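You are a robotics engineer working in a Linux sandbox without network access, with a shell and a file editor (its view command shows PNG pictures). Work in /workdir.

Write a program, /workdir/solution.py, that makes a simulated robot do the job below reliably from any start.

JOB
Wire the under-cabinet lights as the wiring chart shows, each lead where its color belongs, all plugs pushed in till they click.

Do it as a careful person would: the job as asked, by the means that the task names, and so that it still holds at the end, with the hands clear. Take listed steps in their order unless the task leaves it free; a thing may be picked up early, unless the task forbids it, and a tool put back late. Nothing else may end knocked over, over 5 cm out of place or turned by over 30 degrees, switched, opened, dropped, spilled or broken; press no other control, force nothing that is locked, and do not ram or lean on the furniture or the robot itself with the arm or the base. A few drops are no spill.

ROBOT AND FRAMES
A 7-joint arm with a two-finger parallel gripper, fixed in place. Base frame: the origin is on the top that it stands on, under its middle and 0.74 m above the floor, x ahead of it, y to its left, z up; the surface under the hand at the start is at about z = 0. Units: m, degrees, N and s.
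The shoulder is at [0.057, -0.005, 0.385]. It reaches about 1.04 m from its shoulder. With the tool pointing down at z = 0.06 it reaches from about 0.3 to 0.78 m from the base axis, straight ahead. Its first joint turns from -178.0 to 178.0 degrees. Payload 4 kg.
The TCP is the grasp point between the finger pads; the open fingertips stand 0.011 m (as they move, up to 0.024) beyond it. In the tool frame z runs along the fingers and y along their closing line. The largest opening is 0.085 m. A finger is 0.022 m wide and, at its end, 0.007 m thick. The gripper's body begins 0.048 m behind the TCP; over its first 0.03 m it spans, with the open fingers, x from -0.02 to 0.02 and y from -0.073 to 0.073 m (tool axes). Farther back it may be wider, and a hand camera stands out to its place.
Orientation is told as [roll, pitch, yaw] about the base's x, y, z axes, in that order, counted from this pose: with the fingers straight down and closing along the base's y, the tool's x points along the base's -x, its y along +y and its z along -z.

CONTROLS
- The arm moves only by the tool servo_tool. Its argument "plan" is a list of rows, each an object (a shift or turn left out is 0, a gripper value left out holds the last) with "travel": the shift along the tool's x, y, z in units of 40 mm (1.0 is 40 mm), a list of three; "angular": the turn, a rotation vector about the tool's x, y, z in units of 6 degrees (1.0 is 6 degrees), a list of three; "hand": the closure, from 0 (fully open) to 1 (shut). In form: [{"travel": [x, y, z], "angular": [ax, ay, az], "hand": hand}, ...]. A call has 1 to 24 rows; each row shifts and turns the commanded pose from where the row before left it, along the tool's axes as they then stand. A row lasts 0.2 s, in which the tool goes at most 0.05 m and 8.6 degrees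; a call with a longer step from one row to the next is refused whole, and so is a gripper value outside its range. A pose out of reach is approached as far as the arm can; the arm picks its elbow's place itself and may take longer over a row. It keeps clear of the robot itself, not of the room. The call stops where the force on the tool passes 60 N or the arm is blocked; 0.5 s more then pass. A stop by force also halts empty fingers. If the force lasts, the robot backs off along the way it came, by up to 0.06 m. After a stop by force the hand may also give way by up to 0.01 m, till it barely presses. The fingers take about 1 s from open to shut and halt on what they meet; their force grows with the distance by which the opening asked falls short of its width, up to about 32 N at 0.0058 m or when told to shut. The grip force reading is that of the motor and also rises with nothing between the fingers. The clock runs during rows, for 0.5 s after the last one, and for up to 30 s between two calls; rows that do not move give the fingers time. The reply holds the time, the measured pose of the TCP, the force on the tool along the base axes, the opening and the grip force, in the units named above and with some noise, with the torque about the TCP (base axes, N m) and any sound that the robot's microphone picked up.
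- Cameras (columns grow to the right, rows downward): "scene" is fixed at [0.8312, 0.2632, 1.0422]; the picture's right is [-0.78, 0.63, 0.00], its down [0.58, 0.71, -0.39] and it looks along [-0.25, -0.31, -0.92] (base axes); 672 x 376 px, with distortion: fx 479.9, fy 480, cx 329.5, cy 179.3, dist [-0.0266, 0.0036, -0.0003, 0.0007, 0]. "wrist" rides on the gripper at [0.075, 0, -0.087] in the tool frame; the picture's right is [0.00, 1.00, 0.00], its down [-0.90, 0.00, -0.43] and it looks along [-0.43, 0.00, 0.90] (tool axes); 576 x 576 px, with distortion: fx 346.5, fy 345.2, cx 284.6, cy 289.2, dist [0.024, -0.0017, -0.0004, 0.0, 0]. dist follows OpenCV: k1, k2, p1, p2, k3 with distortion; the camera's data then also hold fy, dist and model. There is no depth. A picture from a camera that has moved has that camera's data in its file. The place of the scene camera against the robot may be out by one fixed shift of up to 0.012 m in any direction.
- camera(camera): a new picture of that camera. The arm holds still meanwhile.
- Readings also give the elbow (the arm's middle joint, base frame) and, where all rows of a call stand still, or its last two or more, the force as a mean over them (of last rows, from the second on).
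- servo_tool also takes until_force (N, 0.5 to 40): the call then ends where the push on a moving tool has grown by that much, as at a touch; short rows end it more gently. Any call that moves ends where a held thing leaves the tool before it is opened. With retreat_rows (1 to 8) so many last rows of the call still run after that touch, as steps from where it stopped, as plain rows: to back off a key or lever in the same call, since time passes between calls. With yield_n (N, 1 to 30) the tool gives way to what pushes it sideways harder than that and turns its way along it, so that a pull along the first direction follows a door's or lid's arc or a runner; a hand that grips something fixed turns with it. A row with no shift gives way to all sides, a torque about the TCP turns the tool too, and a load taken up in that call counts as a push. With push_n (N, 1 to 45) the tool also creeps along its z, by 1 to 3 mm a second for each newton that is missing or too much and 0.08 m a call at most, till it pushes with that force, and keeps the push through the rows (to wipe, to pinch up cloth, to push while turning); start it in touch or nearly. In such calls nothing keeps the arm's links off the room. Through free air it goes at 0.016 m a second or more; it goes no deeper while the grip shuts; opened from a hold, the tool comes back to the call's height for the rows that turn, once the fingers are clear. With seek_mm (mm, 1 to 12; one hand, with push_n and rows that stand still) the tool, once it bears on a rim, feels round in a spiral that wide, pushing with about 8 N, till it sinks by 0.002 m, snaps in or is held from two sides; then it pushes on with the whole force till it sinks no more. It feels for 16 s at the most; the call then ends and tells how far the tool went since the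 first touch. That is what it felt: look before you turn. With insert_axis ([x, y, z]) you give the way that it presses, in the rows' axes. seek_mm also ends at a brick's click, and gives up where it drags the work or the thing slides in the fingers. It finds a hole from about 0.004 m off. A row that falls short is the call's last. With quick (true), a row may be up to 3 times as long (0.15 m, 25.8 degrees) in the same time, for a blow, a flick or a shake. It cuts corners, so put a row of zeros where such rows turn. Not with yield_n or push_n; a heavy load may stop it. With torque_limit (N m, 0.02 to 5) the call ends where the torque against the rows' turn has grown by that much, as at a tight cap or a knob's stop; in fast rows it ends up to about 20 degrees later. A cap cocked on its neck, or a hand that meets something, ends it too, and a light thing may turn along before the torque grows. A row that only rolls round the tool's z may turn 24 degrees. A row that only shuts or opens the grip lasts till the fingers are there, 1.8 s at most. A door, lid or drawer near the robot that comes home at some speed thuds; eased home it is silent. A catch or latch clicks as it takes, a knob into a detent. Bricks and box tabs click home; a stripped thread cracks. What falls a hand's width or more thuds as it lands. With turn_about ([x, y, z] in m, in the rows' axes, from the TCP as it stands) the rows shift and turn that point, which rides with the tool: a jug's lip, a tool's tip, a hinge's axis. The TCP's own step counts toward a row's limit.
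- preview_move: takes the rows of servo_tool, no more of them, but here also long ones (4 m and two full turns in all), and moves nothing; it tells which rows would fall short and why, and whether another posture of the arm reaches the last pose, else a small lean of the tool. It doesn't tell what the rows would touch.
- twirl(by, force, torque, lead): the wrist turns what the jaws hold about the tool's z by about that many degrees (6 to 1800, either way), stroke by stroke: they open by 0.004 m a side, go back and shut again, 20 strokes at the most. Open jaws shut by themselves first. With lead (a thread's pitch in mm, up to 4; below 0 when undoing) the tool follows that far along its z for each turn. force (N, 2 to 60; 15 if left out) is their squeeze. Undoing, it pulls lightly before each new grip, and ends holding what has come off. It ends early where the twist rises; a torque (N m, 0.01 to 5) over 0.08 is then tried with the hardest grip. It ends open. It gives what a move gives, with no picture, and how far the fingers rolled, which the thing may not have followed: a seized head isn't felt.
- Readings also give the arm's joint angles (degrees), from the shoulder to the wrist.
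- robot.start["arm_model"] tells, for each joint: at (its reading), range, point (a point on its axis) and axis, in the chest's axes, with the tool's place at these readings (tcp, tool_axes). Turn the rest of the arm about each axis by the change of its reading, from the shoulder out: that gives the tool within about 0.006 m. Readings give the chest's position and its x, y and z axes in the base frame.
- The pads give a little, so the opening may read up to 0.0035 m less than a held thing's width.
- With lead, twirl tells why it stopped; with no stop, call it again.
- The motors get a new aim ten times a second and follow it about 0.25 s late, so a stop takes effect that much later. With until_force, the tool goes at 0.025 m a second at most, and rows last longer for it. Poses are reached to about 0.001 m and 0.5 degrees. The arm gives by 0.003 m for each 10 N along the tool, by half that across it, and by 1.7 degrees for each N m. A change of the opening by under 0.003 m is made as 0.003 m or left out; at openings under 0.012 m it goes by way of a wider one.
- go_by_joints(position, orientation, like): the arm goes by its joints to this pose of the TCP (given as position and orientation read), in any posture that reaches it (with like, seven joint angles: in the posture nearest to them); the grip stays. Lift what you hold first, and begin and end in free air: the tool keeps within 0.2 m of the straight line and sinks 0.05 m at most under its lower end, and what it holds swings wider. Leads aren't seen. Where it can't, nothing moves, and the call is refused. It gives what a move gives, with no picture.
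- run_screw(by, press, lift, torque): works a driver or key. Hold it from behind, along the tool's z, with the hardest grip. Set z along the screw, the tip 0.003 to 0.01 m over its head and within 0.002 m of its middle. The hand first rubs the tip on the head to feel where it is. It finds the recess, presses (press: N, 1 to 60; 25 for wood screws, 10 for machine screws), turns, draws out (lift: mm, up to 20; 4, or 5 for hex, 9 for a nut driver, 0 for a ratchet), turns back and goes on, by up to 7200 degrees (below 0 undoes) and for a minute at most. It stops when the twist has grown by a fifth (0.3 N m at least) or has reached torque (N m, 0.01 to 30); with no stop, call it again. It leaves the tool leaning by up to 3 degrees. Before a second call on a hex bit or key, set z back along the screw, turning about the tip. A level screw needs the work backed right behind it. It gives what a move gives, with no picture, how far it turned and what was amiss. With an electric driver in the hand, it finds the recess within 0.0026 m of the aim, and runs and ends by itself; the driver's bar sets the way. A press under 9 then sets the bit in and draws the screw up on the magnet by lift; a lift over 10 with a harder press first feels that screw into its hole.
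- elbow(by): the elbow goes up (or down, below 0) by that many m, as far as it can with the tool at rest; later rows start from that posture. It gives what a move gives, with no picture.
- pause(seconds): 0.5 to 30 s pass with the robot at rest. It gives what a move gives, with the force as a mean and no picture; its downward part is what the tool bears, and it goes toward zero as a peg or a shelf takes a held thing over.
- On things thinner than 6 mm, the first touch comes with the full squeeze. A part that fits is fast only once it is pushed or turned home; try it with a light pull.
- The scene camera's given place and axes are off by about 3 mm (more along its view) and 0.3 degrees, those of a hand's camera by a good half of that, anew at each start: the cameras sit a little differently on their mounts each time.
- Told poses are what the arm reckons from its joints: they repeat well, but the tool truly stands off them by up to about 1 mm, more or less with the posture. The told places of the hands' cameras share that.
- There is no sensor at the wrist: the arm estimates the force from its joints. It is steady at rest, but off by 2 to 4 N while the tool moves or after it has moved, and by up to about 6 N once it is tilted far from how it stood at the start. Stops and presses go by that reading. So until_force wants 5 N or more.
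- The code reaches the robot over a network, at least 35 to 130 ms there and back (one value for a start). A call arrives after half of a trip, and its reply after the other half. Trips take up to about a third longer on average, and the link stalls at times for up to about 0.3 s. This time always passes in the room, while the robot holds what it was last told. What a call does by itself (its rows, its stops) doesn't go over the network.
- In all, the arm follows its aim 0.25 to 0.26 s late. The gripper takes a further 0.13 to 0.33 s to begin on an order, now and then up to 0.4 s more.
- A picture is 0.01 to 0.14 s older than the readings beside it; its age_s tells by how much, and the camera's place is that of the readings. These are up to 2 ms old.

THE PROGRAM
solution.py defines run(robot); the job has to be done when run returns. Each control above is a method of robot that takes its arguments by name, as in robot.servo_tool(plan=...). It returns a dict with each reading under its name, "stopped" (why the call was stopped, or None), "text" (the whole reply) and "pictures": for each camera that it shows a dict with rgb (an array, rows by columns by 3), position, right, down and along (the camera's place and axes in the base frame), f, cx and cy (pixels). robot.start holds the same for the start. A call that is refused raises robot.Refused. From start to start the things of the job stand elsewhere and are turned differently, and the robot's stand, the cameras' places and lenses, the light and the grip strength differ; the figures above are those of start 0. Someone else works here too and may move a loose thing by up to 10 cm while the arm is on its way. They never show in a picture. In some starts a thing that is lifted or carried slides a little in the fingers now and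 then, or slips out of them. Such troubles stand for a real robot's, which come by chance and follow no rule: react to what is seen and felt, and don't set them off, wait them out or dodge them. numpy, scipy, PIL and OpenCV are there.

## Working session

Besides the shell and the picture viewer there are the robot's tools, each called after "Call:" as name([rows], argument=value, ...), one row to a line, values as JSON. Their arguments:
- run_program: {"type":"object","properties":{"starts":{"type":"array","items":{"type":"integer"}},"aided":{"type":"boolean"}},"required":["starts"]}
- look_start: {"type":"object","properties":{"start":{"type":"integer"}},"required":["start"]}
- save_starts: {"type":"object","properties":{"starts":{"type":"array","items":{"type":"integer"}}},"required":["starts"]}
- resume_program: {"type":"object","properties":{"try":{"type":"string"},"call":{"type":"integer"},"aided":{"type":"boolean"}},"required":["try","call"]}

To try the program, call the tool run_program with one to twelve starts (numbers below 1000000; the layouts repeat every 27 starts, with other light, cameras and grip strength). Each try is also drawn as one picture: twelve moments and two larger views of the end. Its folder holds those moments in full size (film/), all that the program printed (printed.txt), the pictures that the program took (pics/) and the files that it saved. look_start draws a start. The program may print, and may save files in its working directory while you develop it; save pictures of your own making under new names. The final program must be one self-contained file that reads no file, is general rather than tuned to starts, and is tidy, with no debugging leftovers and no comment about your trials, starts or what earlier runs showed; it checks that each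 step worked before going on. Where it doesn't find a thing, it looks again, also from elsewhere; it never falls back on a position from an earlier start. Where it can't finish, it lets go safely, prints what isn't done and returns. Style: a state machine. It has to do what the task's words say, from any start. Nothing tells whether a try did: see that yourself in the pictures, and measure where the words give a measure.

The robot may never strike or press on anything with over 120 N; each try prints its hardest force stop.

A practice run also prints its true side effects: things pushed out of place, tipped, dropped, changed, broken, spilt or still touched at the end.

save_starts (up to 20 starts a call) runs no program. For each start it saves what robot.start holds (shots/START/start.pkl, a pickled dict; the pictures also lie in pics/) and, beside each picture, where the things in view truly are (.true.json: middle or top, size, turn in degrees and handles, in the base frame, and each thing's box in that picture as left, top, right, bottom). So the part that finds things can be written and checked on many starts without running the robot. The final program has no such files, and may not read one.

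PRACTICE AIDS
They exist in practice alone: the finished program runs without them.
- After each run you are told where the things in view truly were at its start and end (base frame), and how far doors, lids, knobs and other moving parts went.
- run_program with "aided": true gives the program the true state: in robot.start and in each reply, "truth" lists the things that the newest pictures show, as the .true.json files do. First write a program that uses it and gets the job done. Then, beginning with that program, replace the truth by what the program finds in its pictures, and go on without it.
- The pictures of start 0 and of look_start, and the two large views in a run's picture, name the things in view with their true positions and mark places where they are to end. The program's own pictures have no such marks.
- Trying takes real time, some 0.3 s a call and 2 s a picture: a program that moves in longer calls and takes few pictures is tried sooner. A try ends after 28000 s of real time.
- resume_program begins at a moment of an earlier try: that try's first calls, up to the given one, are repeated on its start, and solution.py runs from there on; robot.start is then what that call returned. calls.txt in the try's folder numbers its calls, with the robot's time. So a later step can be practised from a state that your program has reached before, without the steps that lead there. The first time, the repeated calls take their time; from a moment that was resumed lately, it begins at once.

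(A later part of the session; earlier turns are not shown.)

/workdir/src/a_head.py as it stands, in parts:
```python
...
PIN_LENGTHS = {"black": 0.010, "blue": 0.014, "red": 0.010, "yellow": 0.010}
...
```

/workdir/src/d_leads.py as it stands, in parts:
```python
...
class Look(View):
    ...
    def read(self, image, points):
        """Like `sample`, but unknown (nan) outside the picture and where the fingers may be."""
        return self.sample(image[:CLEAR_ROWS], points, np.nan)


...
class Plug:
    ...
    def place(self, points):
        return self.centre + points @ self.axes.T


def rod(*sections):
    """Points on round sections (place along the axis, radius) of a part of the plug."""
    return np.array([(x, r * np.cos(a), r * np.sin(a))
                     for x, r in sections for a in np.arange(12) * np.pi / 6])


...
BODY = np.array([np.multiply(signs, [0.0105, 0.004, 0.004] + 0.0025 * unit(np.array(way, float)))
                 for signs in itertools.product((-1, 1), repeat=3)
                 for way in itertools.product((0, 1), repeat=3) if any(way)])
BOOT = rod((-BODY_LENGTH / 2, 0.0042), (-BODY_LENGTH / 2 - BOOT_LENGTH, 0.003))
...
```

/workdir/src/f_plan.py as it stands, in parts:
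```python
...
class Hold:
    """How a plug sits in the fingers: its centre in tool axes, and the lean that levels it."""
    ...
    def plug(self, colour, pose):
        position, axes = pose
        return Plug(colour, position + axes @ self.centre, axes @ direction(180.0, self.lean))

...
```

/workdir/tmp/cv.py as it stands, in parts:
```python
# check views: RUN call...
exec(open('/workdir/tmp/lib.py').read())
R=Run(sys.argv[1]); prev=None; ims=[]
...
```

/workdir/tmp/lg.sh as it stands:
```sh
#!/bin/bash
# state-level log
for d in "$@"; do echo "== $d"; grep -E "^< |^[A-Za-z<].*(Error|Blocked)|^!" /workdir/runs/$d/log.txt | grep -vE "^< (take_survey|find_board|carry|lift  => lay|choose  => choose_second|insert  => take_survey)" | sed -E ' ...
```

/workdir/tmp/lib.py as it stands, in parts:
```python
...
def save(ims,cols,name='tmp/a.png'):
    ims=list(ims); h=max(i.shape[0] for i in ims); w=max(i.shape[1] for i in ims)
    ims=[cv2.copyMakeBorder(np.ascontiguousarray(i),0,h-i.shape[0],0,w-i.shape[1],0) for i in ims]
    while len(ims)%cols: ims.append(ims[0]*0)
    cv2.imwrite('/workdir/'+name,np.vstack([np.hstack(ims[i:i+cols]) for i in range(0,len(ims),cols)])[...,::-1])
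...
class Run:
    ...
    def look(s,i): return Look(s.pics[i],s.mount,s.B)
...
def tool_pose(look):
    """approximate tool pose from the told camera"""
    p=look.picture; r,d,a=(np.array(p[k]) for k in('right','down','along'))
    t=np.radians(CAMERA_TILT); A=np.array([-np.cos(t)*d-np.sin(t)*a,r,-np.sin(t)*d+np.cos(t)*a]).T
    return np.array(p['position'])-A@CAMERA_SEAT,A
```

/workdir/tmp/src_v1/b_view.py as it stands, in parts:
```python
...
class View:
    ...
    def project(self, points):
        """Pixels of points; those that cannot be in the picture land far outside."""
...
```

Call:
run_program(starts=[3,12,24])

```text
start 3: the program ran to its end; ended at 1210 s after 541 calls; force stops 0; side effects: none; picture: runs/020_start3/film.png
truly, at the start (base frame, m): black lead middle [0.569, -0.108, 0.003]; black plug middle [0.701, -0.21, 0.007], turned -151.0 degrees; black plug middle [0.437, -0.006, 0.007], turned -159.0 degrees; blue lead middle [0.624, -0.196, 0.003]; blue plug middle [0.752, -0.307, 0.007], turned -172.0 degrees; blue plug middle [0.496, -0.085, 0.007], turned 179.0 degrees; red lead middle [0.682, -0.002, 0.003]; red plug middle [0.756, -0.151, 0.007], turned 176.0 degrees; red plug middle [0.607, 0.147, 0.007], turned -173.0 degrees; yellow lead middle [0.27, 0.214, 0.004]; yellow plug middle [0.396, 0.112, 0.007], turned -162.0 degrees; yellow lead middle [0.263, 0.224, 0.003]; yellow plug middle [0.332, 0.074, 0.007], turned 66.0 degrees; yellow lead middle [0.415, 0.29, 0.003]; yellow plug middle [0.488, 0.14, 0.007], turned 48.0 degrees; yellow plug middle [0.342, 0.44, 0.007], turned 45.0 degrees
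truly, at the end (base frame, m): black lead middle [0.627, -0.1, 0.015]; black plug middle [0.622, -0.212, 0.032], turned 25.0 degrees; black plug middle [0.526, -0.117, 0.032], turned -146.0 degrees; blue lead middle [0.55, -0.087, 0.023]; blue plug middle [0.57, -0.165, 0.032], turned -26.0 degrees; blue plug middle [0.496, -0.091, 0.032], turned -163.0 degrees; red lead middle [0.466, 0.057, 0.018]; red plug middle [0.469, -0.061, 0.032], turned 22.0 degrees; red plug middle [0.356, 0.052, 0.033], turned -63.0 degrees; yellow lead middle [0.324, 0.203, 0.016]; yellow plug middle [0.299, 0.109, 0.033], turned 37.0 degrees; yellow plug middle [0.215, 0.193, 0.033], turned -135.0 degrees; yellow lead middle [0.435, 0.089, 0.017]; yellow plug middle [0.328, 0.08, 0.033], turned 113.0 degrees; yellow plug middle [0.413, -0.005, 0.032], turned -149.0 degrees; yellow lead middle [0.267, 0.252, 0.02]
seated 12 calls 541 t 1210.0 mishaps 0 seeks 5 refused 0 pops 4 {'insert>put_down': 3, 'put_down>take_survey': 4, 'inspect>unplug': 1, 'unplug>lift': 3, 'choose_second_end>unplug': 2, 'lift>put_down': 1, 'check>check': 1, 'check>take_survey': 1, 'inspect>take_survey': 1}

start 12: the program ran to its end; ended at 1864 s after 845 calls; force stops 0; side effects: none; picture: runs/020_start12/film.png
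truly, at the start (base frame, m): black lead middle [0.656, -0.295, 0.003]; black plug middle [0.785, -0.401, 0.007], turned -153.0 degrees; black plug middle [0.527, -0.19, 0.007], turned -160.0 degrees; blue lead middle [0.665, -0.12, 0.003]; blue plug middle [0.81, -0.208, 0.007], turned -161.0 degrees; blue plug middle [0.521, -0.032, 0.007], turned -170.0 degrees; red lead middle [0.563, -0.14, 0.003]; red plug middle [0.715, -0.207, 0.007], turned -144.0 degrees; red plug middle [0.41, -0.073, 0.007], turned -133.0 degrees; yellow lead middle [0.305, 0.063, 0.003]; yellow plug middle [0.438, -0.039, 0.007], turned 74.0 degrees; yellow plug middle [0.173, 0.164, 0.007], turned 72.0 degrees; yellow lead middle [0.449, 0.159, 0.003]; yellow plug middle [0.564, 0.039, 0.007], turned 68.0 degrees; yellow plug middle [0.334, 0.28, 0.007], turned 63.0 degrees; yellow lead middle [0.372, 0.176, 0.003]
truly, at the end (base frame, m): black lead middle [0.664, -0.205, 0.022]; black plug middle [0.656, -0.318, 0.033], turned 35.0 degrees; black plug middle [0.561, -0.224, 0.032], turned -157.0 degrees; blue lead middle [0.701, 0.0, 0.006]; blue plug middle [0.605, -0.128, 0.01], turned 41.0 degrees; blue plug middle [0.717, 0.149, 0.008], turned 112.0 degrees; red lead middle [0.501, -0.049, 0.018]; red plug middle [0.504, -0.167, 0.032], turned 122.0 degrees; red plug middle [0.391, -0.054, 0.032], turned -137.0 degrees; yellow lead middle [0.474, -0.019, 0.016]; yellow plug middle [0.448, -0.111, 0.032], turned 1.0 degrees; yellow plug middle [0.363, -0.026, 0.033], turned -63.0 degrees; yellow lead middle [0.303, 0.144, 0.021]; yellow plug middle [0.179, 0.158, 0.033], turned 33.0 degrees; yellow plug middle [0.306, 0.031, 0.033], turned -147.0 degrees; yellow lead middle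 [0.359, 0.098, 0.016]
Not done: the blue lead from sensor OUT to dimmer SENSOR.
seated 10 calls 845 t 1863.5 mishaps 0 seeks 14 refused 0 pops 2 {'insert>put_down': 14, 'put_down>take_survey': 14, 'inspect>take_survey': 10, 'choose_second_end>unplug': 2, 'unplug>lift': 2, 'choose>tow': 2, 'choose>check': 1}

start 24: the program ran to its end; ended at 748 s after 335 calls; force stops 0; side effects: none; picture: runs/020_start24/film.png
truly, at the start (base frame, m): black lead middle [0.311, 0.234, 0.003]; black plug middle [0.32, 0.068, 0.007], turned 160.0 degrees; black plug middle [0.303, 0.401, 0.007], turned 152.0 degrees; blue lead middle [0.368, 0.202, 0.003]; blue plug middle [0.377, 0.033, 0.007], turned 144.0 degrees; blue plug middle [0.358, 0.371, 0.007], turned 135.0 degrees; red lead middle [0.462, 0.212, 0.003]; red plug middle [0.494, 0.049, 0.007], turned 161.0 degrees; red plug middle [0.43, 0.376, 0.007], turned 171.0 degrees; yellow lead middle [0.297, 0.665, 0.003]; yellow plug middle [0.307, 0.499, 0.007], turned 25.0 degrees; yellow plug middle [0.286, 0.832, 0.007], turned 23.0 degrees; yellow lead middle [0.36, 0.656, 0.003]; yellow plug middle [0.36, 0.49, 0.007], turned 24.0 degrees; yellow plug middle [0.362, 0.823, 0.007], turned 19.0 degrees; yellow lead middle [0.55, 0.533, 0.003]
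truly, at the end (base frame, m): black lead middle [0.372, 0.185, 0.017]; black plug middle [0.289, 0.245, 0.033], turned -57.0 degrees; black plug middle [0.288, 0.11, 0.033], turned 100.0 degrees; blue lead middle [0.375, 0.242, 0.016]; blue plug middle [0.286, 0.18, 0.032], turned 11.0 degrees; blue plug middle [0.286, 0.285, 0.032], turned -147.0 degrees; red lead middle [0.371, 0.411, 0.019]; red plug middle [0.29, 0.485, 0.033], turned -15.0 degrees; red plug middle [0.288, 0.325, 0.032], turned -175.0 degrees; yellow lead middle [0.372, 0.616, 0.017]; yellow plug middle [0.288, 0.685, 0.033], turned 80.0 degrees; yellow plug middle [0.288, 0.565, 0.032], turned -149.0 degrees; yellow lead middle [0.373, 0.454, 0.016]; yellow plug middle [0.288, 0.525, 0.032], turned 17.0 degrees; yellow plug middle [0.288, 0.405, 0.032], turned -140.0 degrees; yellow lead middle [0.365, 0.691, 0.015]
seated 12 calls 335 t 748.5 mishaps 0 seeks 0 refused 0 pops 0 {'inspect>take_survey': 2, 'choose>tow': 1}
```

```bash
cd /workdir; cat > tmp/hv.py <<'E'
# in-hand pairs: RUN first last ; after grip (red channel edges) vs before insertion
exec(open('/workdir/tmp/lib.py').read())
R=Run(sys.argv[1]); a,b=int(sys.argv[2]),int(sys.argv[3]); ims=[]; k=0
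ins=[(n,st) for name,n,npic,st in R.states if name=='insert']; prevseat=0
res=[]
for i,(name,n,npic,st) in enumerate(R.states):
    if name=='insert': res.append('ok' if len(st['seated'])>len(R.states[i-1][3]['seated']) else 'FAIL')
for h0,h1 in zip(R.hand,R.hand[1:]):
    if h1[0]!='insert' or h0[0]=='insert': continue
    if a<=k<b:
        for h in (h0,h1):
            L=R.look(h[1]); exp=Hold(**h[2]).plug(h[3],tool_pose(L)); zoom=2
            im=cv2.resize(np.ascontiguousarray(L.rgb[275:410,247:322]),None,fx=zoom,fy=zoom,interpolation=cv2.INTER_CUBIC)
            for part in (BODY,BOOT,rod((0.013,0.00275),(0.013+PIN_LENGTHS[exp.colour],0.00275))):
                p=((L.project(exp.place(part))-[247,275]+0.5)*zoom-0.5)
                cv2.polylines(im,[cv2.convexHull((p*8).astype(np.int32))],True,(255,0,255),1,cv2.LINE_AA,3)
            cv2.putText(im,f'{k} {h[0]} {res[k] if h is h1 else ""}',(2,12),0,0.42,(255,255,255),1); cv2.putText(im,f"d{Hold(**h[2]).depth*1000:.1f} l{h[2]['lean']:.0f} o{h[4]*1000:.1f}",(2,26),0,0.42,(255,255,255),1)
            ims.append(im)
    k+=1
print(k,res)
save(ims,8)
E
python tmp/hv.py 020_start12 0 16; tmp/lg.sh 020_start12 | cut -c1-130 | grep -v "^< take \[" | head -60
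```

```text
26 ['ok', 'ok', 'ok', 'ok', 'FAIL', 'FAIL', 'FAIL', 'ok', 'ok', 'ok', 'ok', 'ok', 'FAIL', 'FAIL', 'FAIL', 'ok', 'FAIL', 'FAIL', 'FAIL', 'FAIL', 'FAIL', 'FAIL', 'FAIL', 'ok', 'ok', 'FAIL']
== 020_start12
< calibrate [-0.3 -1.1 3.4 -2. -1.6 0.2] => take_survey
< choose yellow [59.2 55.6 8. ] yaw -172 rise -0 sc 83 -> None => inspect
< inspect yellow [58.4 56.7 6.5] yaw -173 rise -0 sc 90 -> None cost 0.04 op 25 low 1.1 at [60. 57.] => take
< lay puck 1 spot [124. 306.] => insert
< choose_second_end yellow [128.4 311.3 8. ] yaw -55 rise -0 sc 85 -> splitter 1 bend 21 off [5. 5.] => inspect
< inspect yellow [127.7 312.4 6.5] yaw -55 rise 0 sc 90 -> splitter 1 cost 0.04 op 25 low 1.1 at [127. 311.] => take
< choose red [-256.2 132.4 8. ] yaw -161 rise -0 sc 83 -> splitter 1 => inspect
< inspect red [-257.6 133.7 6.5] yaw -159 rise -0 sc 91 -> splitter 1 cost 0.00 op 25 low 1.1 at [-256. 133.] => take
< lay dimmer OUT spot [ 65. 297.] => insert
< choose_second_end red [ 59. 306.3 8. ] yaw -56 rise -0 sc 82 -> splitter IN bend 44 off [-6. 10.] => inspect
< inspect red [ 58. 307.5 6.5] yaw -57 rise -0 sc 91 -> splitter IN cost 0.00 op 25 low 1.1 at [ 57. 306.] => take
< choose blue [-321. 198.2 8. ] yaw -167 rise -0 sc 84 -> splitter IN => inspect
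< inspect blue [-322.1 198.8 6.5] yaw -167 rise -0 sc 92 -> splitter IN cost 0.40 op 25 low 1.1 at [-316. 197.] => take
< lay sensor OUT spot [-50. 280.] => insert
< insert => put_down
< put_down => take_survey
< choose blue [-198.1 89. 8. ] yaw 88 rise -0 sc 83 -> sensor OUT => inspect
< inspect blue [-198.4 88.2 6.5] yaw 87 rise -0 sc 89 -> sensor OUT cost 0.00 op 25 low 1.1 at [-199. 90.] => take
< insert => put_down
< put_down => take_survey
< choose blue [-259.5 75.3 8. ] yaw 98 rise -0 sc 83 -> sensor OUT => inspect
< inspect blue [-260.1 74.8 6.5] yaw 99 rise -0 sc 88 -> sensor OUT cost 0.00 op 25 low 1.1 at [-260. 76.] => take
< insert => put_down
< put_down => take_survey
< choose yellow [421.7 153. 8. ] yaw 3 rise -0 sc 87 -> sensor OUT => inspect
< inspect yellow [422.6 154. 6.5] yaw 3 rise -0 sc 84 -> sensor OUT cost 0.77 op 25 low 1.1 at [416. 154.] => take
< lay splitter 2 spot [305. 297.] => insert
< choose_second_end yellow [295.5 303.3 8. ] yaw -50 rise 0 sc 86 -> puck 2 bend 26 off [-9. 7.] => inspect
< inspect yellow [295.9 305.3 6.5] yaw -50 rise -0 sc 91 -> puck 2 cost 0.77 op 25 low 1.1 at [292. 300.] => take
< choose black [-441.1 45.7 8. ] yaw -175 rise 0 sc 81 -> puck 2 => inspect
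< inspect black [-443. 46. 6.5] yaw -174 rise -0 sc 86 -> puck 2 => take_survey
< choose yellow [353.9 207.1 8. ] yaw 0 rise -0 sc 87 -> puck 2 => inspect
< inspect yellow [355.9 207.9 6.5] yaw -0 rise -0 sc 82 -> puck 2 cost 0.95 op 25 low 1.1 at [346. 208.] => take
< lay splitter 3 spot [375. 280.] => insert
< choose_second_end yellow [376.7 272.3 8. ] yaw -36 rise 0 sc 82 -> puck 3 bend 40 off [ 2. -8.] => inspect
< inspect yellow [377.5 274.4 6.5] yaw -38 rise 0 sc 90 -> puck 3 cost 0.95 op 25 low 1.1 at [370. 268.] => take
< choose black [-441.9 45.5 8. ] yaw -174 rise 0 sc 80 -> puck 3 => inspect
< inspect black [-443.2 46.1 6.5] yaw -174 rise -0 sc 85 -> puck 3 => take_survey
< choose blue [-37.2 330.7 8. ] yaw -14 rise -0 sc 83 -> puck 3 => inspect
< inspect blue [-37.1 331.3 6.5] yaw -12 rise -0 sc 92 -> puck 3 cost 0.00 op 25 low 1.1 at [-39. 331.] => take
< lay sensor OUT spot [-13. 253.] => insert
< choose_second_end blue [-46.5 261.4 8. ] yaw -25 rise -0 sc 82 -> dimmer SENSOR bend 69 off [-34. 9.] => inspect
< inspect blue [-46.5 261.6 6.5] yaw -25 rise -0 sc 91 -> dimmer SENSOR cost 0.00 op 25 low 1.1 at [-48. 261.] => take
< insert => put_down
< put_down => take_survey
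< choose_second_end blue [-100.9 88.4 8. ] yaw 69 rise -0 sc 86 -> dimmer SENSOR bend 167 off [60. 23.] => inspect
< inspect blue [-99.3 89.3 6.5] yaw 66 rise -0 sc 90 -> dimmer SENSOR cost 0.00 op 25 low 1.1 at [-100. 91.] => take
< insert => put_down
< put_down => take_survey
< choose_second_end blue [-104.1 85.3 8. ] yaw 70 rise -0 sc 87 -> dimmer SENSOR bend 170 off [57. 20.] => inspect
< inspect blue [-100.4 87.1 6.5] yaw 67 rise -0 sc 89 -> dimmer SENSOR cost 0.00 op 25 low 1.1 at [-101. 88.] => take
< insert => put_down
< put_down => take_survey
< choose_second_end blue [-105.3 85.1 8. ] yaw 70 rise -0 sc 86 -> dimmer SENSOR bend 168 off [55. 19.] => unplug
< unplug => lift
< lay sensor OUT spot [-50. 280.] => insert
< choose_second_end blue [-50.5 270.6 8. ] yaw -38 rise 0 sc 81 -> dimmer SENSOR bend 56 off [-0. -9.] => inspect
< inspect blue [-49.9 271.4 6.5] yaw -39 rise -0 sc 90 -> dimmer SENSOR cost 0.00 op 25 low 1.1 at [-51. 270.] => take
< insert => put_down
```

View /workdir/tmp/a.png

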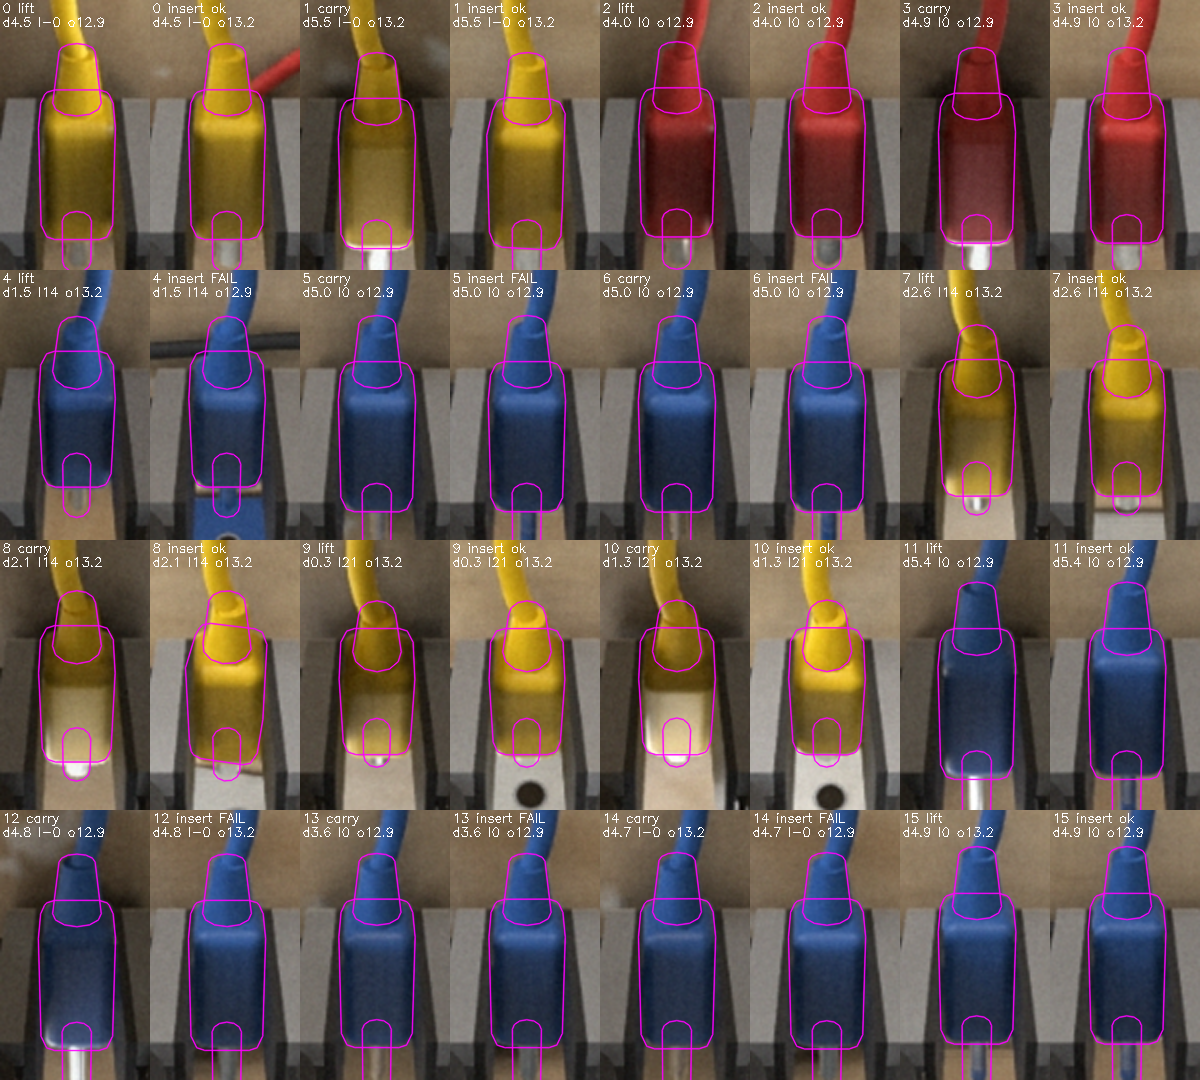

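```bash
cd /workdir && ls && wc -l src/*.py && cat src/a_head.py && cat src/g_job.py
```

```text
build.sh
data
pics
runs
shots
solution.py
src
start0
tmp
  110 src/a_head.py
   47 src/b_view.py
  150 src/c_board.py
  374 src/d_leads.py
  214 src/e_arm.py
  185 src/f_plan.py
  387 src/g_job.py
 1467 total
"""Wires the under-cabinet lights as the chart shows.

Black: driver OUT to dimmer IN.  Blue: sensor OUT to dimmer SENSOR.
Red: dimmer OUT to splitter IN.  Yellow: splitter 1, 2, 3 to puck 1, 2, 3.

The board frame has its origin on the table under the socket of puck 1, u along
the row of sockets toward puck 3, n out of the sockets and z up.  Lengths are in
metres and angles in degrees unless a name says otherwise.
"""
import functools
import itertools
from collections import Counter
from dataclasses import dataclass

import cv2
import numpy as np
from scipy import ndimage
from scipy.optimize import least_squares
from scipy.spatial.transform import Rotation

# The kit: each socket's place along the board, and the chart's connections.
SOCKETS = {
    "driver OUT": -0.295, "sensor OUT": -0.225, "dimmer IN": -0.160,
    "dimmer SENSOR": -0.120, "dimmer OUT": -0.080, "puck 1": 0.0,
    "splitter IN": 0.080, "splitter 1": 0.120, "splitter 2": 0.160,
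    "splitter 3": 0.200, "puck 2": 0.280, "puck 3": 0.380,
}
CHART = (
    ("black", "driver OUT", "dimmer IN"),
    ("blue", "sensor OUT", "dimmer SENSOR"),
    ("red", "dimmer OUT", "splitter IN"),
    ("yellow", "puck 1", "splitter 1"),
    ("yellow", "splitter 2", "puck 2"),
    ("yellow", "splitter 3", "puck 3"),
)
SOCKET_Z = 0.032
# Tops of the units: u from, u to, n from, n to, height, lightness, warmth.
UNIT_TOPS = (
    (-0.380, -0.270, -0.060, 0.0, 0.057, -1.0, 0.0),
    (-0.245, -0.205, -0.048, 0.0, 0.051, -0.3, -0.5),
    (-0.180, -0.060, -0.065, 0.0, 0.054, -0.2, 0.0),
    (-0.020, 0.020, -0.070, -0.028, 0.046, 0.4, 0.03),
    (0.060, 0.220, -0.045, 0.0, 0.054, 0.4, 0.03),
    (0.260, 0.300, -0.070, -0.028, 0.046, 0.4, 0.03),
    (0.360, 0.400, -0.070, -0.028, 0.046, 0.4, 0.03),
)
BOARD_U, BOARD_N, BOARD_Z = (-0.400, 0.440), (-0.100, 0.005), 0.018
# What the hand must keep off: u from, u to, n from, n to, z from, z to.
SOLIDS = np.array([(*BOARD_U, *BOARD_N, -1.0, BOARD_Z)]
                  + [(*top[:4], 0.0, top[4]) for top in UNIT_TOPS]
                  + [(u - 0.013, u + 0.013, -0.028, 0.0, 0.0, 0.046)
                     for name, u in SOCKETS.items() if "puck" in name])
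WORK_U, WORK_N = (-0.62, 0.56), (-0.03, 0.44)       # where leads are looked for

SEARCH_BEARINGS = (0, 0, 45, 90, -45, -90)          # where the hand looks for the board
SURVEY = ((-0.20, 0.14), (0.19, 0.14))              # u, n under the camera
WIDE_SURVEY = ((-0.36, 0.14), (-0.15, 0.28), (0.0, 0.12), (0.15, 0.28), (0.33, 0.14))
CHECK_VIEWS = (-0.24, -0.08, 0.12, 0.32)
# Views of the holes: u, yaw against the board, slant, distance.
HOLE_VIEWS = ((-0.17, 25, 40, 0.20), (-0.12, -25, 30, 0.20), (0.06, 0, 45, 0.19),
              (0.16, 30, 35, 0.20), (0.29, -25, 40, 0.22))

# The leads.  Their colours are multiples of the table's own colour.
TINTS = {"yellow": (1.30, 1.23, 0.47), "red": (1.01, 0.41, 0.46), "blue": (0.34, 0.61, 1.29)}
TINT_RANGES = {"yellow": (0.25, 0.85), "red": (0.15, 0.75), "blue": (0.30, 0.70)}
BODY_LENGTH, BODY_WIDTH = 0.026, 0.013
BOOT_LENGTH = 0.010
PIN_LENGTHS = {"black": 0.010, "blue": 0.014, "red": 0.010, "yellow": 0.010}
CABLE_LENGTH, CABLE_WIDTH = 0.297, 0.0042
HANGING_Z = 0.405                     # of the TCP when a held lead hangs clear of everything

# The hand, in its own axes.
FULL_OPENING = 0.085
CAMERA_SEAT = np.array([0.075, 0.0, -0.087])
CAMERA_TILT = 25.5
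CLEAR_ROWS = 318                      # the hand camera's rows that the fingers never cover
FINGER_REACH = 0.0238                 # from the TCP to the tips of nearly shut fingers
# A finger's outline: distance from its tip, half its width, its thickness.
FINGER_PROFILE = np.array([(0.0, 0.011, 0.007), (0.008, 0.011, 0.011), (0.033, 0.011, 0.012),
                           (0.040, 0.020, 0.018), (0.044, 0.015, 0.030), (0.051, 0.015, 0.033),
                           (0.089, 0.020, 0.063)])
PINCH_OPENING, RELEASE_OPENING = 0.016, 0.024
WRIST_REACH = (0.27, 0.705)           # from the shoulder to the wrist, clear of the elbow's ends
LOW_Z, FREE_Z = 0.09, 0.16             # heights of the TCP for short ways and for long ones
STILL = {"travel": [0.0, 0.0, 0.0]}
UP = np.array([0.0, 0.0, 1.0])
DOWNWARD = np.diag([-1.0, 1.0, -1.0])


def unit(v):
    return v / np.linalg.norm(v, axis=-1, keepdims=True)


def wrap(angle):
    return (angle + 180.0) % 360.0 - 180.0


def heading(v):
    return float(np.degrees(np.arctan2(v[1], v[0])))


def direction(yaw, rise=0.0):
    a, b = np.radians(yaw), np.radians(rise)
    return np.array([np.cos(a) * np.cos(b), np.sin(a) * np.cos(b), np.sin(b)])


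def turn(axis, angle):
    return Rotation.from_euler(axis, angle, degrees=True).as_matrix()



# ---------------------------------------------------------------- the job

class Wiring:
    """The state machine.  Each state is a method that returns the next one.

    A lead is taken by one plug, lifted until it hangs free and laid down on top of
    the others as that plug goes to its socket.  Its second plug then closes the loop.
    """

    MOST_TRIES = 16                       # for one lead
    MOST_MISHAPS = 25                     # blocked or refused moves, in all

    def __init__(self, robot):
        self.robot = robot
        self.arm = Arm(robot)
        self.board, self.mount = None, np.zeros(6)
        self.searches = 0                 # for the board
        self.survey, self.wide = None, False
        self.seated = {}                  # socket: the plug that clicked into it
        self.tries = Counter()            # by line of the chart
        self.mishaps = self.snags = 0
        self.failures = []                # places where taking a plug has failed
        self.link = None                  # the line of the chart being worked on
        self.laid = None                  # the socket whose lead lies on top of the others
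        self.spot = None                  # where that lead's loose plug was put
        self.on_top = False               # whether the chosen lead was only just put down
        self.pushed_again = set()         # sockets
        self.end = self.socket = self.grasp = self.hold = None

    def run(self):
        state = self.find_board
        while state:
            try:
                state = state()
            except (Blocked, self.robot.Refused):
                self.mishaps += 1
                if state == self.finish:
                    break
                state = self.recover if self.mishaps <= self.MOST_MISHAPS else self.finish
        for colour, first, second in self.due():
            print(f"Not done: the {colour} lead from {first} to {second}.")

    # -------- helpers

    def due(self):
        return [link for link in CHART if not set(link[1:]) <= set(self.seated)]

    def look(self, pose, opening=None):
        self.arm.travel(pose, opening)
        return Look(self.arm.picture(), self.mount, self.board)

    def look_down(self, u, n, distance, off_axis):
        target = self.board.to_base([u, n, 0.0])
        return self.look(self.arm.viewpoint(target, distance, self.board.inward_yaw, 0.0, off_axis))

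    def from_near_end(self, places):
        """Places along the board, beginning on the hand's side."""
        return places if self.board.to_local(self.arm.aim[0])[0] < 0 else places[::-1]

    def holds_plug(self):
        return 0.0105 < self.arm.opening < 0.0155

    def let_go(self, opening=RELEASE_OPENING):
        self.arm.grip(opening)
        self.hold = None
        self.arm.shift(-0.04 * self.arm.aim[1][:, 2])

    def grip_plug(self, plug, grasp):
        """Comes down round a plug and grips it.  Tells whether the fingers hold it."""
        arm, (position, axes) = self.arm, grasp.pose
        arm.travel((position - 0.05 * axes[:, 2], axes), grasp.opening)
        arm.shift(0.032 * axes[:, 2])
        arm.feel(0.018 * axes[:, 2], 8.0)
        if Hold.of(plug, arm.pose).depth > -0.001:
            arm.grip(0.0)
            if self.holds_plug():
                self.hold = Hold.of(plug, arm.pose)
                return True
        self.let_go(grasp.opening)
        return False

    def before_socket(self, distance):
        """The tool's pose that has the held plug `distance` short of home."""
        (position, axes), _ = seating_pose(self.arm, self.board, self.socket, self.hold)
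        return position + distance * self.board.out, axes

    # -------- finding the board

    def find_board(self):
        """Looks for the board with the scene camera, then with the hand's from all round."""
        arm, self.searches = self.arm, self.searches + 1
        if self.searches == 1:
            picture = self.robot.start["pictures"]["scene"]
        elif self.searches - 2 < len(SEARCH_BEARINGS):
            bearing = SEARCH_BEARINGS[self.searches - 2]
            arm.travel((0.45 * direction(bearing) + 0.5 * UP, attitude(bearing + 180.0, 10.0)))
            picture = arm.picture("scene" if self.searches == 2 else "wrist")
        else:
            return self.finish
        self.board, score = search_board(View(picture))
        if score < 0.6:
            return self.find_board
        board = self.board
        looks = [self.look_down(u, 0.11, 0.46, 20.0) for u in self.from_near_end((-0.19, 0.19))]
        self.board, score = refine_board(looks, (board.x, board.y, board.yaw))
        return self.calibrate if score > 0.7 else self.find_board

    def calibrate(self):
        """Measures the board's pose and the camera's seat on the sockets' holes."""
        arm, board, pictures = self.arm, self.board, []
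        for u, swing, slant, distance in self.from_near_end(HOLE_VIEWS):
            target = board.to_base([u, 0.0, SOCKET_Z])
            pictures.append(self.look(arm.viewpoint(target, distance, board.inward_yaw + swing, slant, 8.0)).picture)
        for reach in (0.008, 0.014, 0.020):
            fitted, mount, _ = fit_sockets(pictures, board, np.zeros(6), reach)
            fitted, mount, agreeing = fit_sockets(pictures, fitted, mount, 0.003)
            if len(agreeing) >= 14 and len(set(agreeing)) >= 8:
                self.board, self.mount = fitted, mount
                return self.take_survey
        return self.find_board

    # -------- choosing a plug

    def take_survey(self):
        if "pop" in self.arm.heard or not self.due():
            return self.check
        places = WIDE_SURVEY if self.wide else SURVEY
        looks = [self.look_down(u, n, 0.45, 15.0) for u, n in self.from_near_end(places)]
        self.survey = Survey(looks, self.board, self.seated)
        return self.choose

    def choose(self):
        """Goes on with a lead that is half plugged in, else begins the next."""
        live = [link for link in self.due() if self.tries[link] < self.MOST_TRIES]
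        begun = [link for link in live if set(link[1:]) & set(self.seated)]
        if not live:
            return self.check
        if begun:
            self.link = max(begun, key=lambda link: self.laid in link)
            return self.choose_second_end
        ends = [end for colour in {link[0] for link in live} for end in self.loose_ends(colour) if not end.anchor]
        if not ends:
            self.wide = not self.wide
            return self.take_survey if self.wide else self.check
        again = [end for end in ends if self.on_top and self.link in live and end.plug.colour == self.link[0]
                 and np.linalg.norm(end.plug.centre - self.spot) < 0.025 and self.failures_at(end.plug) == 0]
        self.on_top, self.wide = bool(again), False
        if again:
            self.end = again[0]
        else:
            self.link, self.end = min(((link, end) for link in live for end in ends if end.plug.colour == link[0]),
                                      key=lambda pair: self.first_end_cost(*pair))
        self.tries[self.link] += 1
        far = self.arm.strain(self.end.plug.centre) > 0.17
        return self.tow if far or self.failures_at(self.end.plug) % 3 == 2 else self.inspect

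    def loose_ends(self, colour):
        anchors = [s for link in self.due() if link[0] == colour for s in link[1:] if s in self.seated]
        return self.survey.ends(colour, anchors, self.spot)

    def failures_at(self, plug):
        return sum(np.linalg.norm(place - plug.centre) < 0.02 for place in self.failures)

    def first_end_cost(self, link, end):
        """Leads near the board go first, by an end that is easy to take."""
        arm, board, plug = self.arm, self.board, end.plug
        grasp = plan_grasp(arm, board, [self.survey.nearest(plug.centre)], plug, link[1:])
        return (5.0 * board.to_local(end.course)[:, 1].mean() + (0.3 * grasp.cost if grasp else 1.2)
                + 0.6 * (not end.sure) + 0.5 * (1.0 - plug.score) + 0.7 * self.failures_at(plug)
                + 0.01 * CHART.index(link) + 0.1 * self.tries[link])

    def choose_second_end(self):
        """Finds the loose plug of the lead just laid.  A lead in any doubt is laid afresh."""
        anchor, self.socket = self.link[1:] if self.link[1] in self.seated else self.link[:0:-1]
        end = next((end for end in self.loose_ends(self.link[0]) if end.anchor == anchor and end.sure), None)
        if end is None and anchor == self.laid and not self.wide:
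            self.wide = True
            return self.take_survey
        self.tries[self.link] += 1
        self.end, self.wide = end, False
        if end is None or anchor != self.laid or self.failures_at(end.plug) > 1:
            return self.unplug
        sweep = loop_sweep(anchor, self.socket, end.bend)
        awkward = abs(start_winding(self.arm, self.board, self.socket, end.plug.centre, sweep)) > 178.0
        return self.unplug if awkward or self.arm.strain(end.plug.centre) > 0.17 else self.inspect

    def inspect(self):
        """Measures the chosen plug from close by and plans the grasp."""
        arm, board, end = self.arm, self.board, self.end
        side = end.plug.axes[:, 1] * np.sign(end.plug.axes[:, 1] @ board.out)
        above = arm.viewpoint(end.plug.centre, 0.19, end.plug.yaw, 15.0, 10.5)
        aside = arm.within_reach(above[0] + 0.085 * side, above[1], end.plug.centre)
        self.failures.append(end.plug.centre)
        looks = [self.look(aside, RELEASE_OPENING), self.look(above)]
        plug = locate_plug(looks, board, end.plug)
        if plug is None:
            return self.take_survey
        end.plug = plug
        self.grasp = plan_grasp(arm, board, looks, plug, [self.socket] if end.anchor else self.link[1:])
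        if self.grasp:
            return self.take
        return self.unplug if end.anchor else self.take_survey

    # -------- plugging in

    def take(self):
        if not self.grip_plug(self.end.plug, self.grasp):
            return self.take_survey
        return self.carry if self.end.anchor or self.on_top else self.lift

    def lift(self):
        """Draws the whole lead straight up, out from under whatever lies across it."""
        arm, board = self.arm, self.board
        position, axes = arm.aim
        top = position + UP * (HANGING_Z - position[2]) + board.out * max(0.0, 0.06 - board.to_local(position)[1])
        try:
            arm.move((top, axes), step=0.018, until_force=min(9.0 + 4.0 * self.snags, 21.0))
        except Blocked:
            if not self.holds_plug():
                raise
            self.snags += 1
            return self.put_down
        return self.lay

    def lay(self):
        """Lays the hanging lead down in a line while its plug goes before a socket."""
        arm, board = self.arm, self.board
        self.socket, slant, self.spot = plan_lay(arm, self.survey, self.end, self.link[1:])
        position, axes = self.before_socket(0.03)
        hover = board.to_base([SOCKETS[self.socket], 0.005, HANGING_Z]) + 0.335 * turn("z", 1.4 * slant) @ board.out
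        arm.move((hover, axes), winding=arm.winding_at(position, axes), step=0.018)
        arm.move((position + 0.015 * board.out + 0.025 * UP, axes), (position, axes), step=0.018)
        return self.insert

    def carry(self):
        """Brings a lead's second plug round before its socket."""
        arm, board = self.arm, self.board
        position, axes = self.before_socket(0.03)
        start, start_axes = arm.aim
        lifted = start + 0.05 * UP + 0.02 * unit((self.end.course[20] - start) * [1, 1, 0])
        lifted += board.out * max(0.0, 0.05 - board.to_local(lifted)[1])
        near = position + 0.015 * board.out + 0.03 * UP
        self.spot, self.on_top = None, False
        arm.move((lifted, start_axes), (0.25 * lifted + 0.75 * near, axes), (near, axes), (position, axes),
                 winding=arm.winding_at(position, axes), step=0.02)
        return self.insert

    def insert(self):
        """Pushes the plug in until it clicks; failing that, feels for the hole and pushes again."""
        arm, board, colour = self.arm, self.board, self.link[0]
        ready = self.before_socket(PIN_LENGTHS[colour] + 0.005)
        clicks = arm.heard.count("snap")
        for seek in (False, True):
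            arm.move(ready, step=0.004)
            if not self.holds_plug():
                self.let_go()
                return self.take_survey
            arm.feel(-(PIN_LENGTHS[colour] + 0.03) * board.out, 6.0 if seek else 25.0)
            if seek and arm.heard.count("snap") == clicks:
                arm.servo([STILL] * 2, push_n=25.0, seek_mm=6.0, insert_axis=(-board.out @ arm.aim[1]).tolist())
                arm.aim = arm.pose
            if arm.heard.count("snap") > clicks:
                self.seated[self.socket] = home_plug(board, self.socket, colour)
                self.laid, self.failures = self.socket, []
                self.let_go()
                return self.take_survey
            arm.shift(board.out * ((ready[0] - arm.aim[0]) @ board.out + 0.008), step=0.005)
        self.on_top = not set(self.link[1:]) & set(self.seated)
        return self.put_down

    # -------- putting things right

    def put_down(self):
        """Lays the held plug on a free spot, to take it afresh."""
        arm, board = self.arm, self.board
        arm.shift(0.02 * board.out, step=0.01)
        position, axes = arm.aim
        end = End(self.hold.plug(self.link[0], arm.aim), self.end.course)
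        shift = plan_shift(arm, self.survey, end, end.plug.centre * [1, 1, 0], True)
        arm.move((np.r_[(position + shift)[:2], 0.055], axes), step=0.015)
        arm.feel(UP * (board.z + 0.003 - lowest(arm.aim, RELEASE_OPENING)), 6.0)
        self.spot = self.hold.plug(self.link[0], arm.pose).centre
        self.let_go()
        return self.take_survey

    def grip_in_socket(self, socket, plug):
        holds = [Hold(np.array([0.0, 0.0, FINGER_REACH - 0.005]), lean) for lean in (0.0, 7.0, 14.0, 21.0)]
        (position, axes), _ = min((seating_pose(self.arm, self.board, socket, hold) for hold in holds),
                                  key=lambda option: option[1])
        position = position + plug.centre - home_plug(self.board, socket, plug.colour).centre
        return self.grip_plug(plug, Grasp((position, axes), RELEASE_OPENING, 0.0))

    def unplug(self):
        """Pulls out the one plug of a lead that is in, to lay the lead afresh."""
        arm, socket = self.arm, next(socket for socket in self.link[1:] if socket in self.seated)
        plug = self.seated[socket]
        if not self.grip_in_socket(socket, plug):
            return self.check
        heard = arm.heard
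        del self.seated[socket]
        arm.shift(0.035 * self.board.out, step=0.004)
        course = self.end.course[::-1] if self.end else self.survey.trace(plug).open_ended()[1]
        arm.heard, self.end, self.laid = heard, End(plug, course), None
        return self.lift

    def tow(self):
        """Pulls a plug by its cable to where it lies free and within easy reach."""
        arm, end = self.arm, self.end
        self.failures.append(end.plug.centre)
        grasp = self.grasp = plan_cable_grasp(arm, self.survey, end)
        if grasp is None:
            return self.take_survey
        position, axes = grasp.pose
        pivot = position + FINGER_REACH * axes[:, 2]
        shift = plan_shift(arm, self.survey, end, pivot, np.linalg.norm(pivot - end.plug.tail) < 0.04)
        arm.travel((position + 0.02 * UP, axes), grasp.opening)
        arm.feel(-0.024 * UP, 6.0)
        if lowest(arm.pose, grasp.opening) - self.board.z < 0.009:
            if grasp.opening:
                self.pull_cable(pivot, shift)
            else:
                arm.shift(-0.002 * UP)
                arm.shift(shift * min(1.0, 0.06 / np.linalg.norm(shift)), step=0.006)
        arm.shift(0.05 * UP)
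        return self.take_survey

    def pull_cable(self, pivot, shift):
        arm = self.arm
        arm.shift(0.0007 * UP)
        arm.grip(0.0)
        if 0.0015 < arm.opening < 0.0055:
            position, axes = arm.aim
            goal, goal_axes = arm.within_reach(position + shift, attitude(swing_and_twist(axes)[1]), pivot + shift)
            goal = goal + UP * (self.board.z + 0.005 - lowest((goal, goal_axes), PINCH_OPENING))
            arm.move((position + 0.004 * UP, axes), (position + 0.3 * shift + 0.012 * UP, axes),
                     (goal + 0.008 * UP, goal_axes), (goal, goal_axes), step=0.012, until_force=7.0)
        arm.grip(RELEASE_OPENING)

    def recover(self):
        """After a blocked move or a lost plug: lets go, lifts the hand and looks afresh."""
        arm = self.arm
        arm.aim = arm.pose
        if self.hold and self.holds_plug() and self.mishaps % 2:
            return self.put_down
        arm.grip(RELEASE_OPENING)
        self.hold, self.spot, self.on_top = None, None, False
        if arm.aim[0][2] < 0.15:
            arm.shift(0.08 * UP)
        return self.take_survey if self.survey else self.find_board

    # -------- ending

    def check(self):
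        """Looks at every plug in its socket; one that has come out is due again."""
        arm, board = self.arm, self.board
        arm.heard, was_due = "", self.due()
        looks = [self.look_down(u, 0.03, 0.26, 12.0) for u in self.from_near_end(CHECK_VIEWS)]
        gaps = {socket: protrusion(min(looks, key=lambda look: np.linalg.norm(plug.centre - look.origin)), plug)
                for socket, plug in self.seated.items()}
        self.report = list(gaps.values())
        self.seated = {socket: plug for socket, plug in self.seated.items() if gaps[socket] is not None}
        for socket, plug in self.seated.items():
            if gaps[socket] > 0.0025 and socket not in self.pushed_again:
                self.pushed_again.add(socket)
                if self.grip_in_socket(socket, Plug(plug.colour, plug.centre + gaps[socket] * board.out, plug.axis)):
                    arm.feel(-(gaps[socket] + 0.015) * board.out, 25.0)
                    self.let_go()
                self.laid = None
                return self.check
        if self.due() != was_due:
            self.laid = None
        live = any(self.tries[link] < self.MOST_TRIES for link in self.due())
        if live:
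            self.tries[self.due()[0]] += 1
        return self.take_survey if live else self.finish

    def finish(self):
        arm = self.arm
        arm.aim = arm.pose
        arm.grip(RELEASE_OPENING)
        if arm.aim[0][2] < 0.25:
            arm.shift(UP * (0.25 - arm.aim[0][2]))


def run(robot):
    Wiring(robot).run()
```

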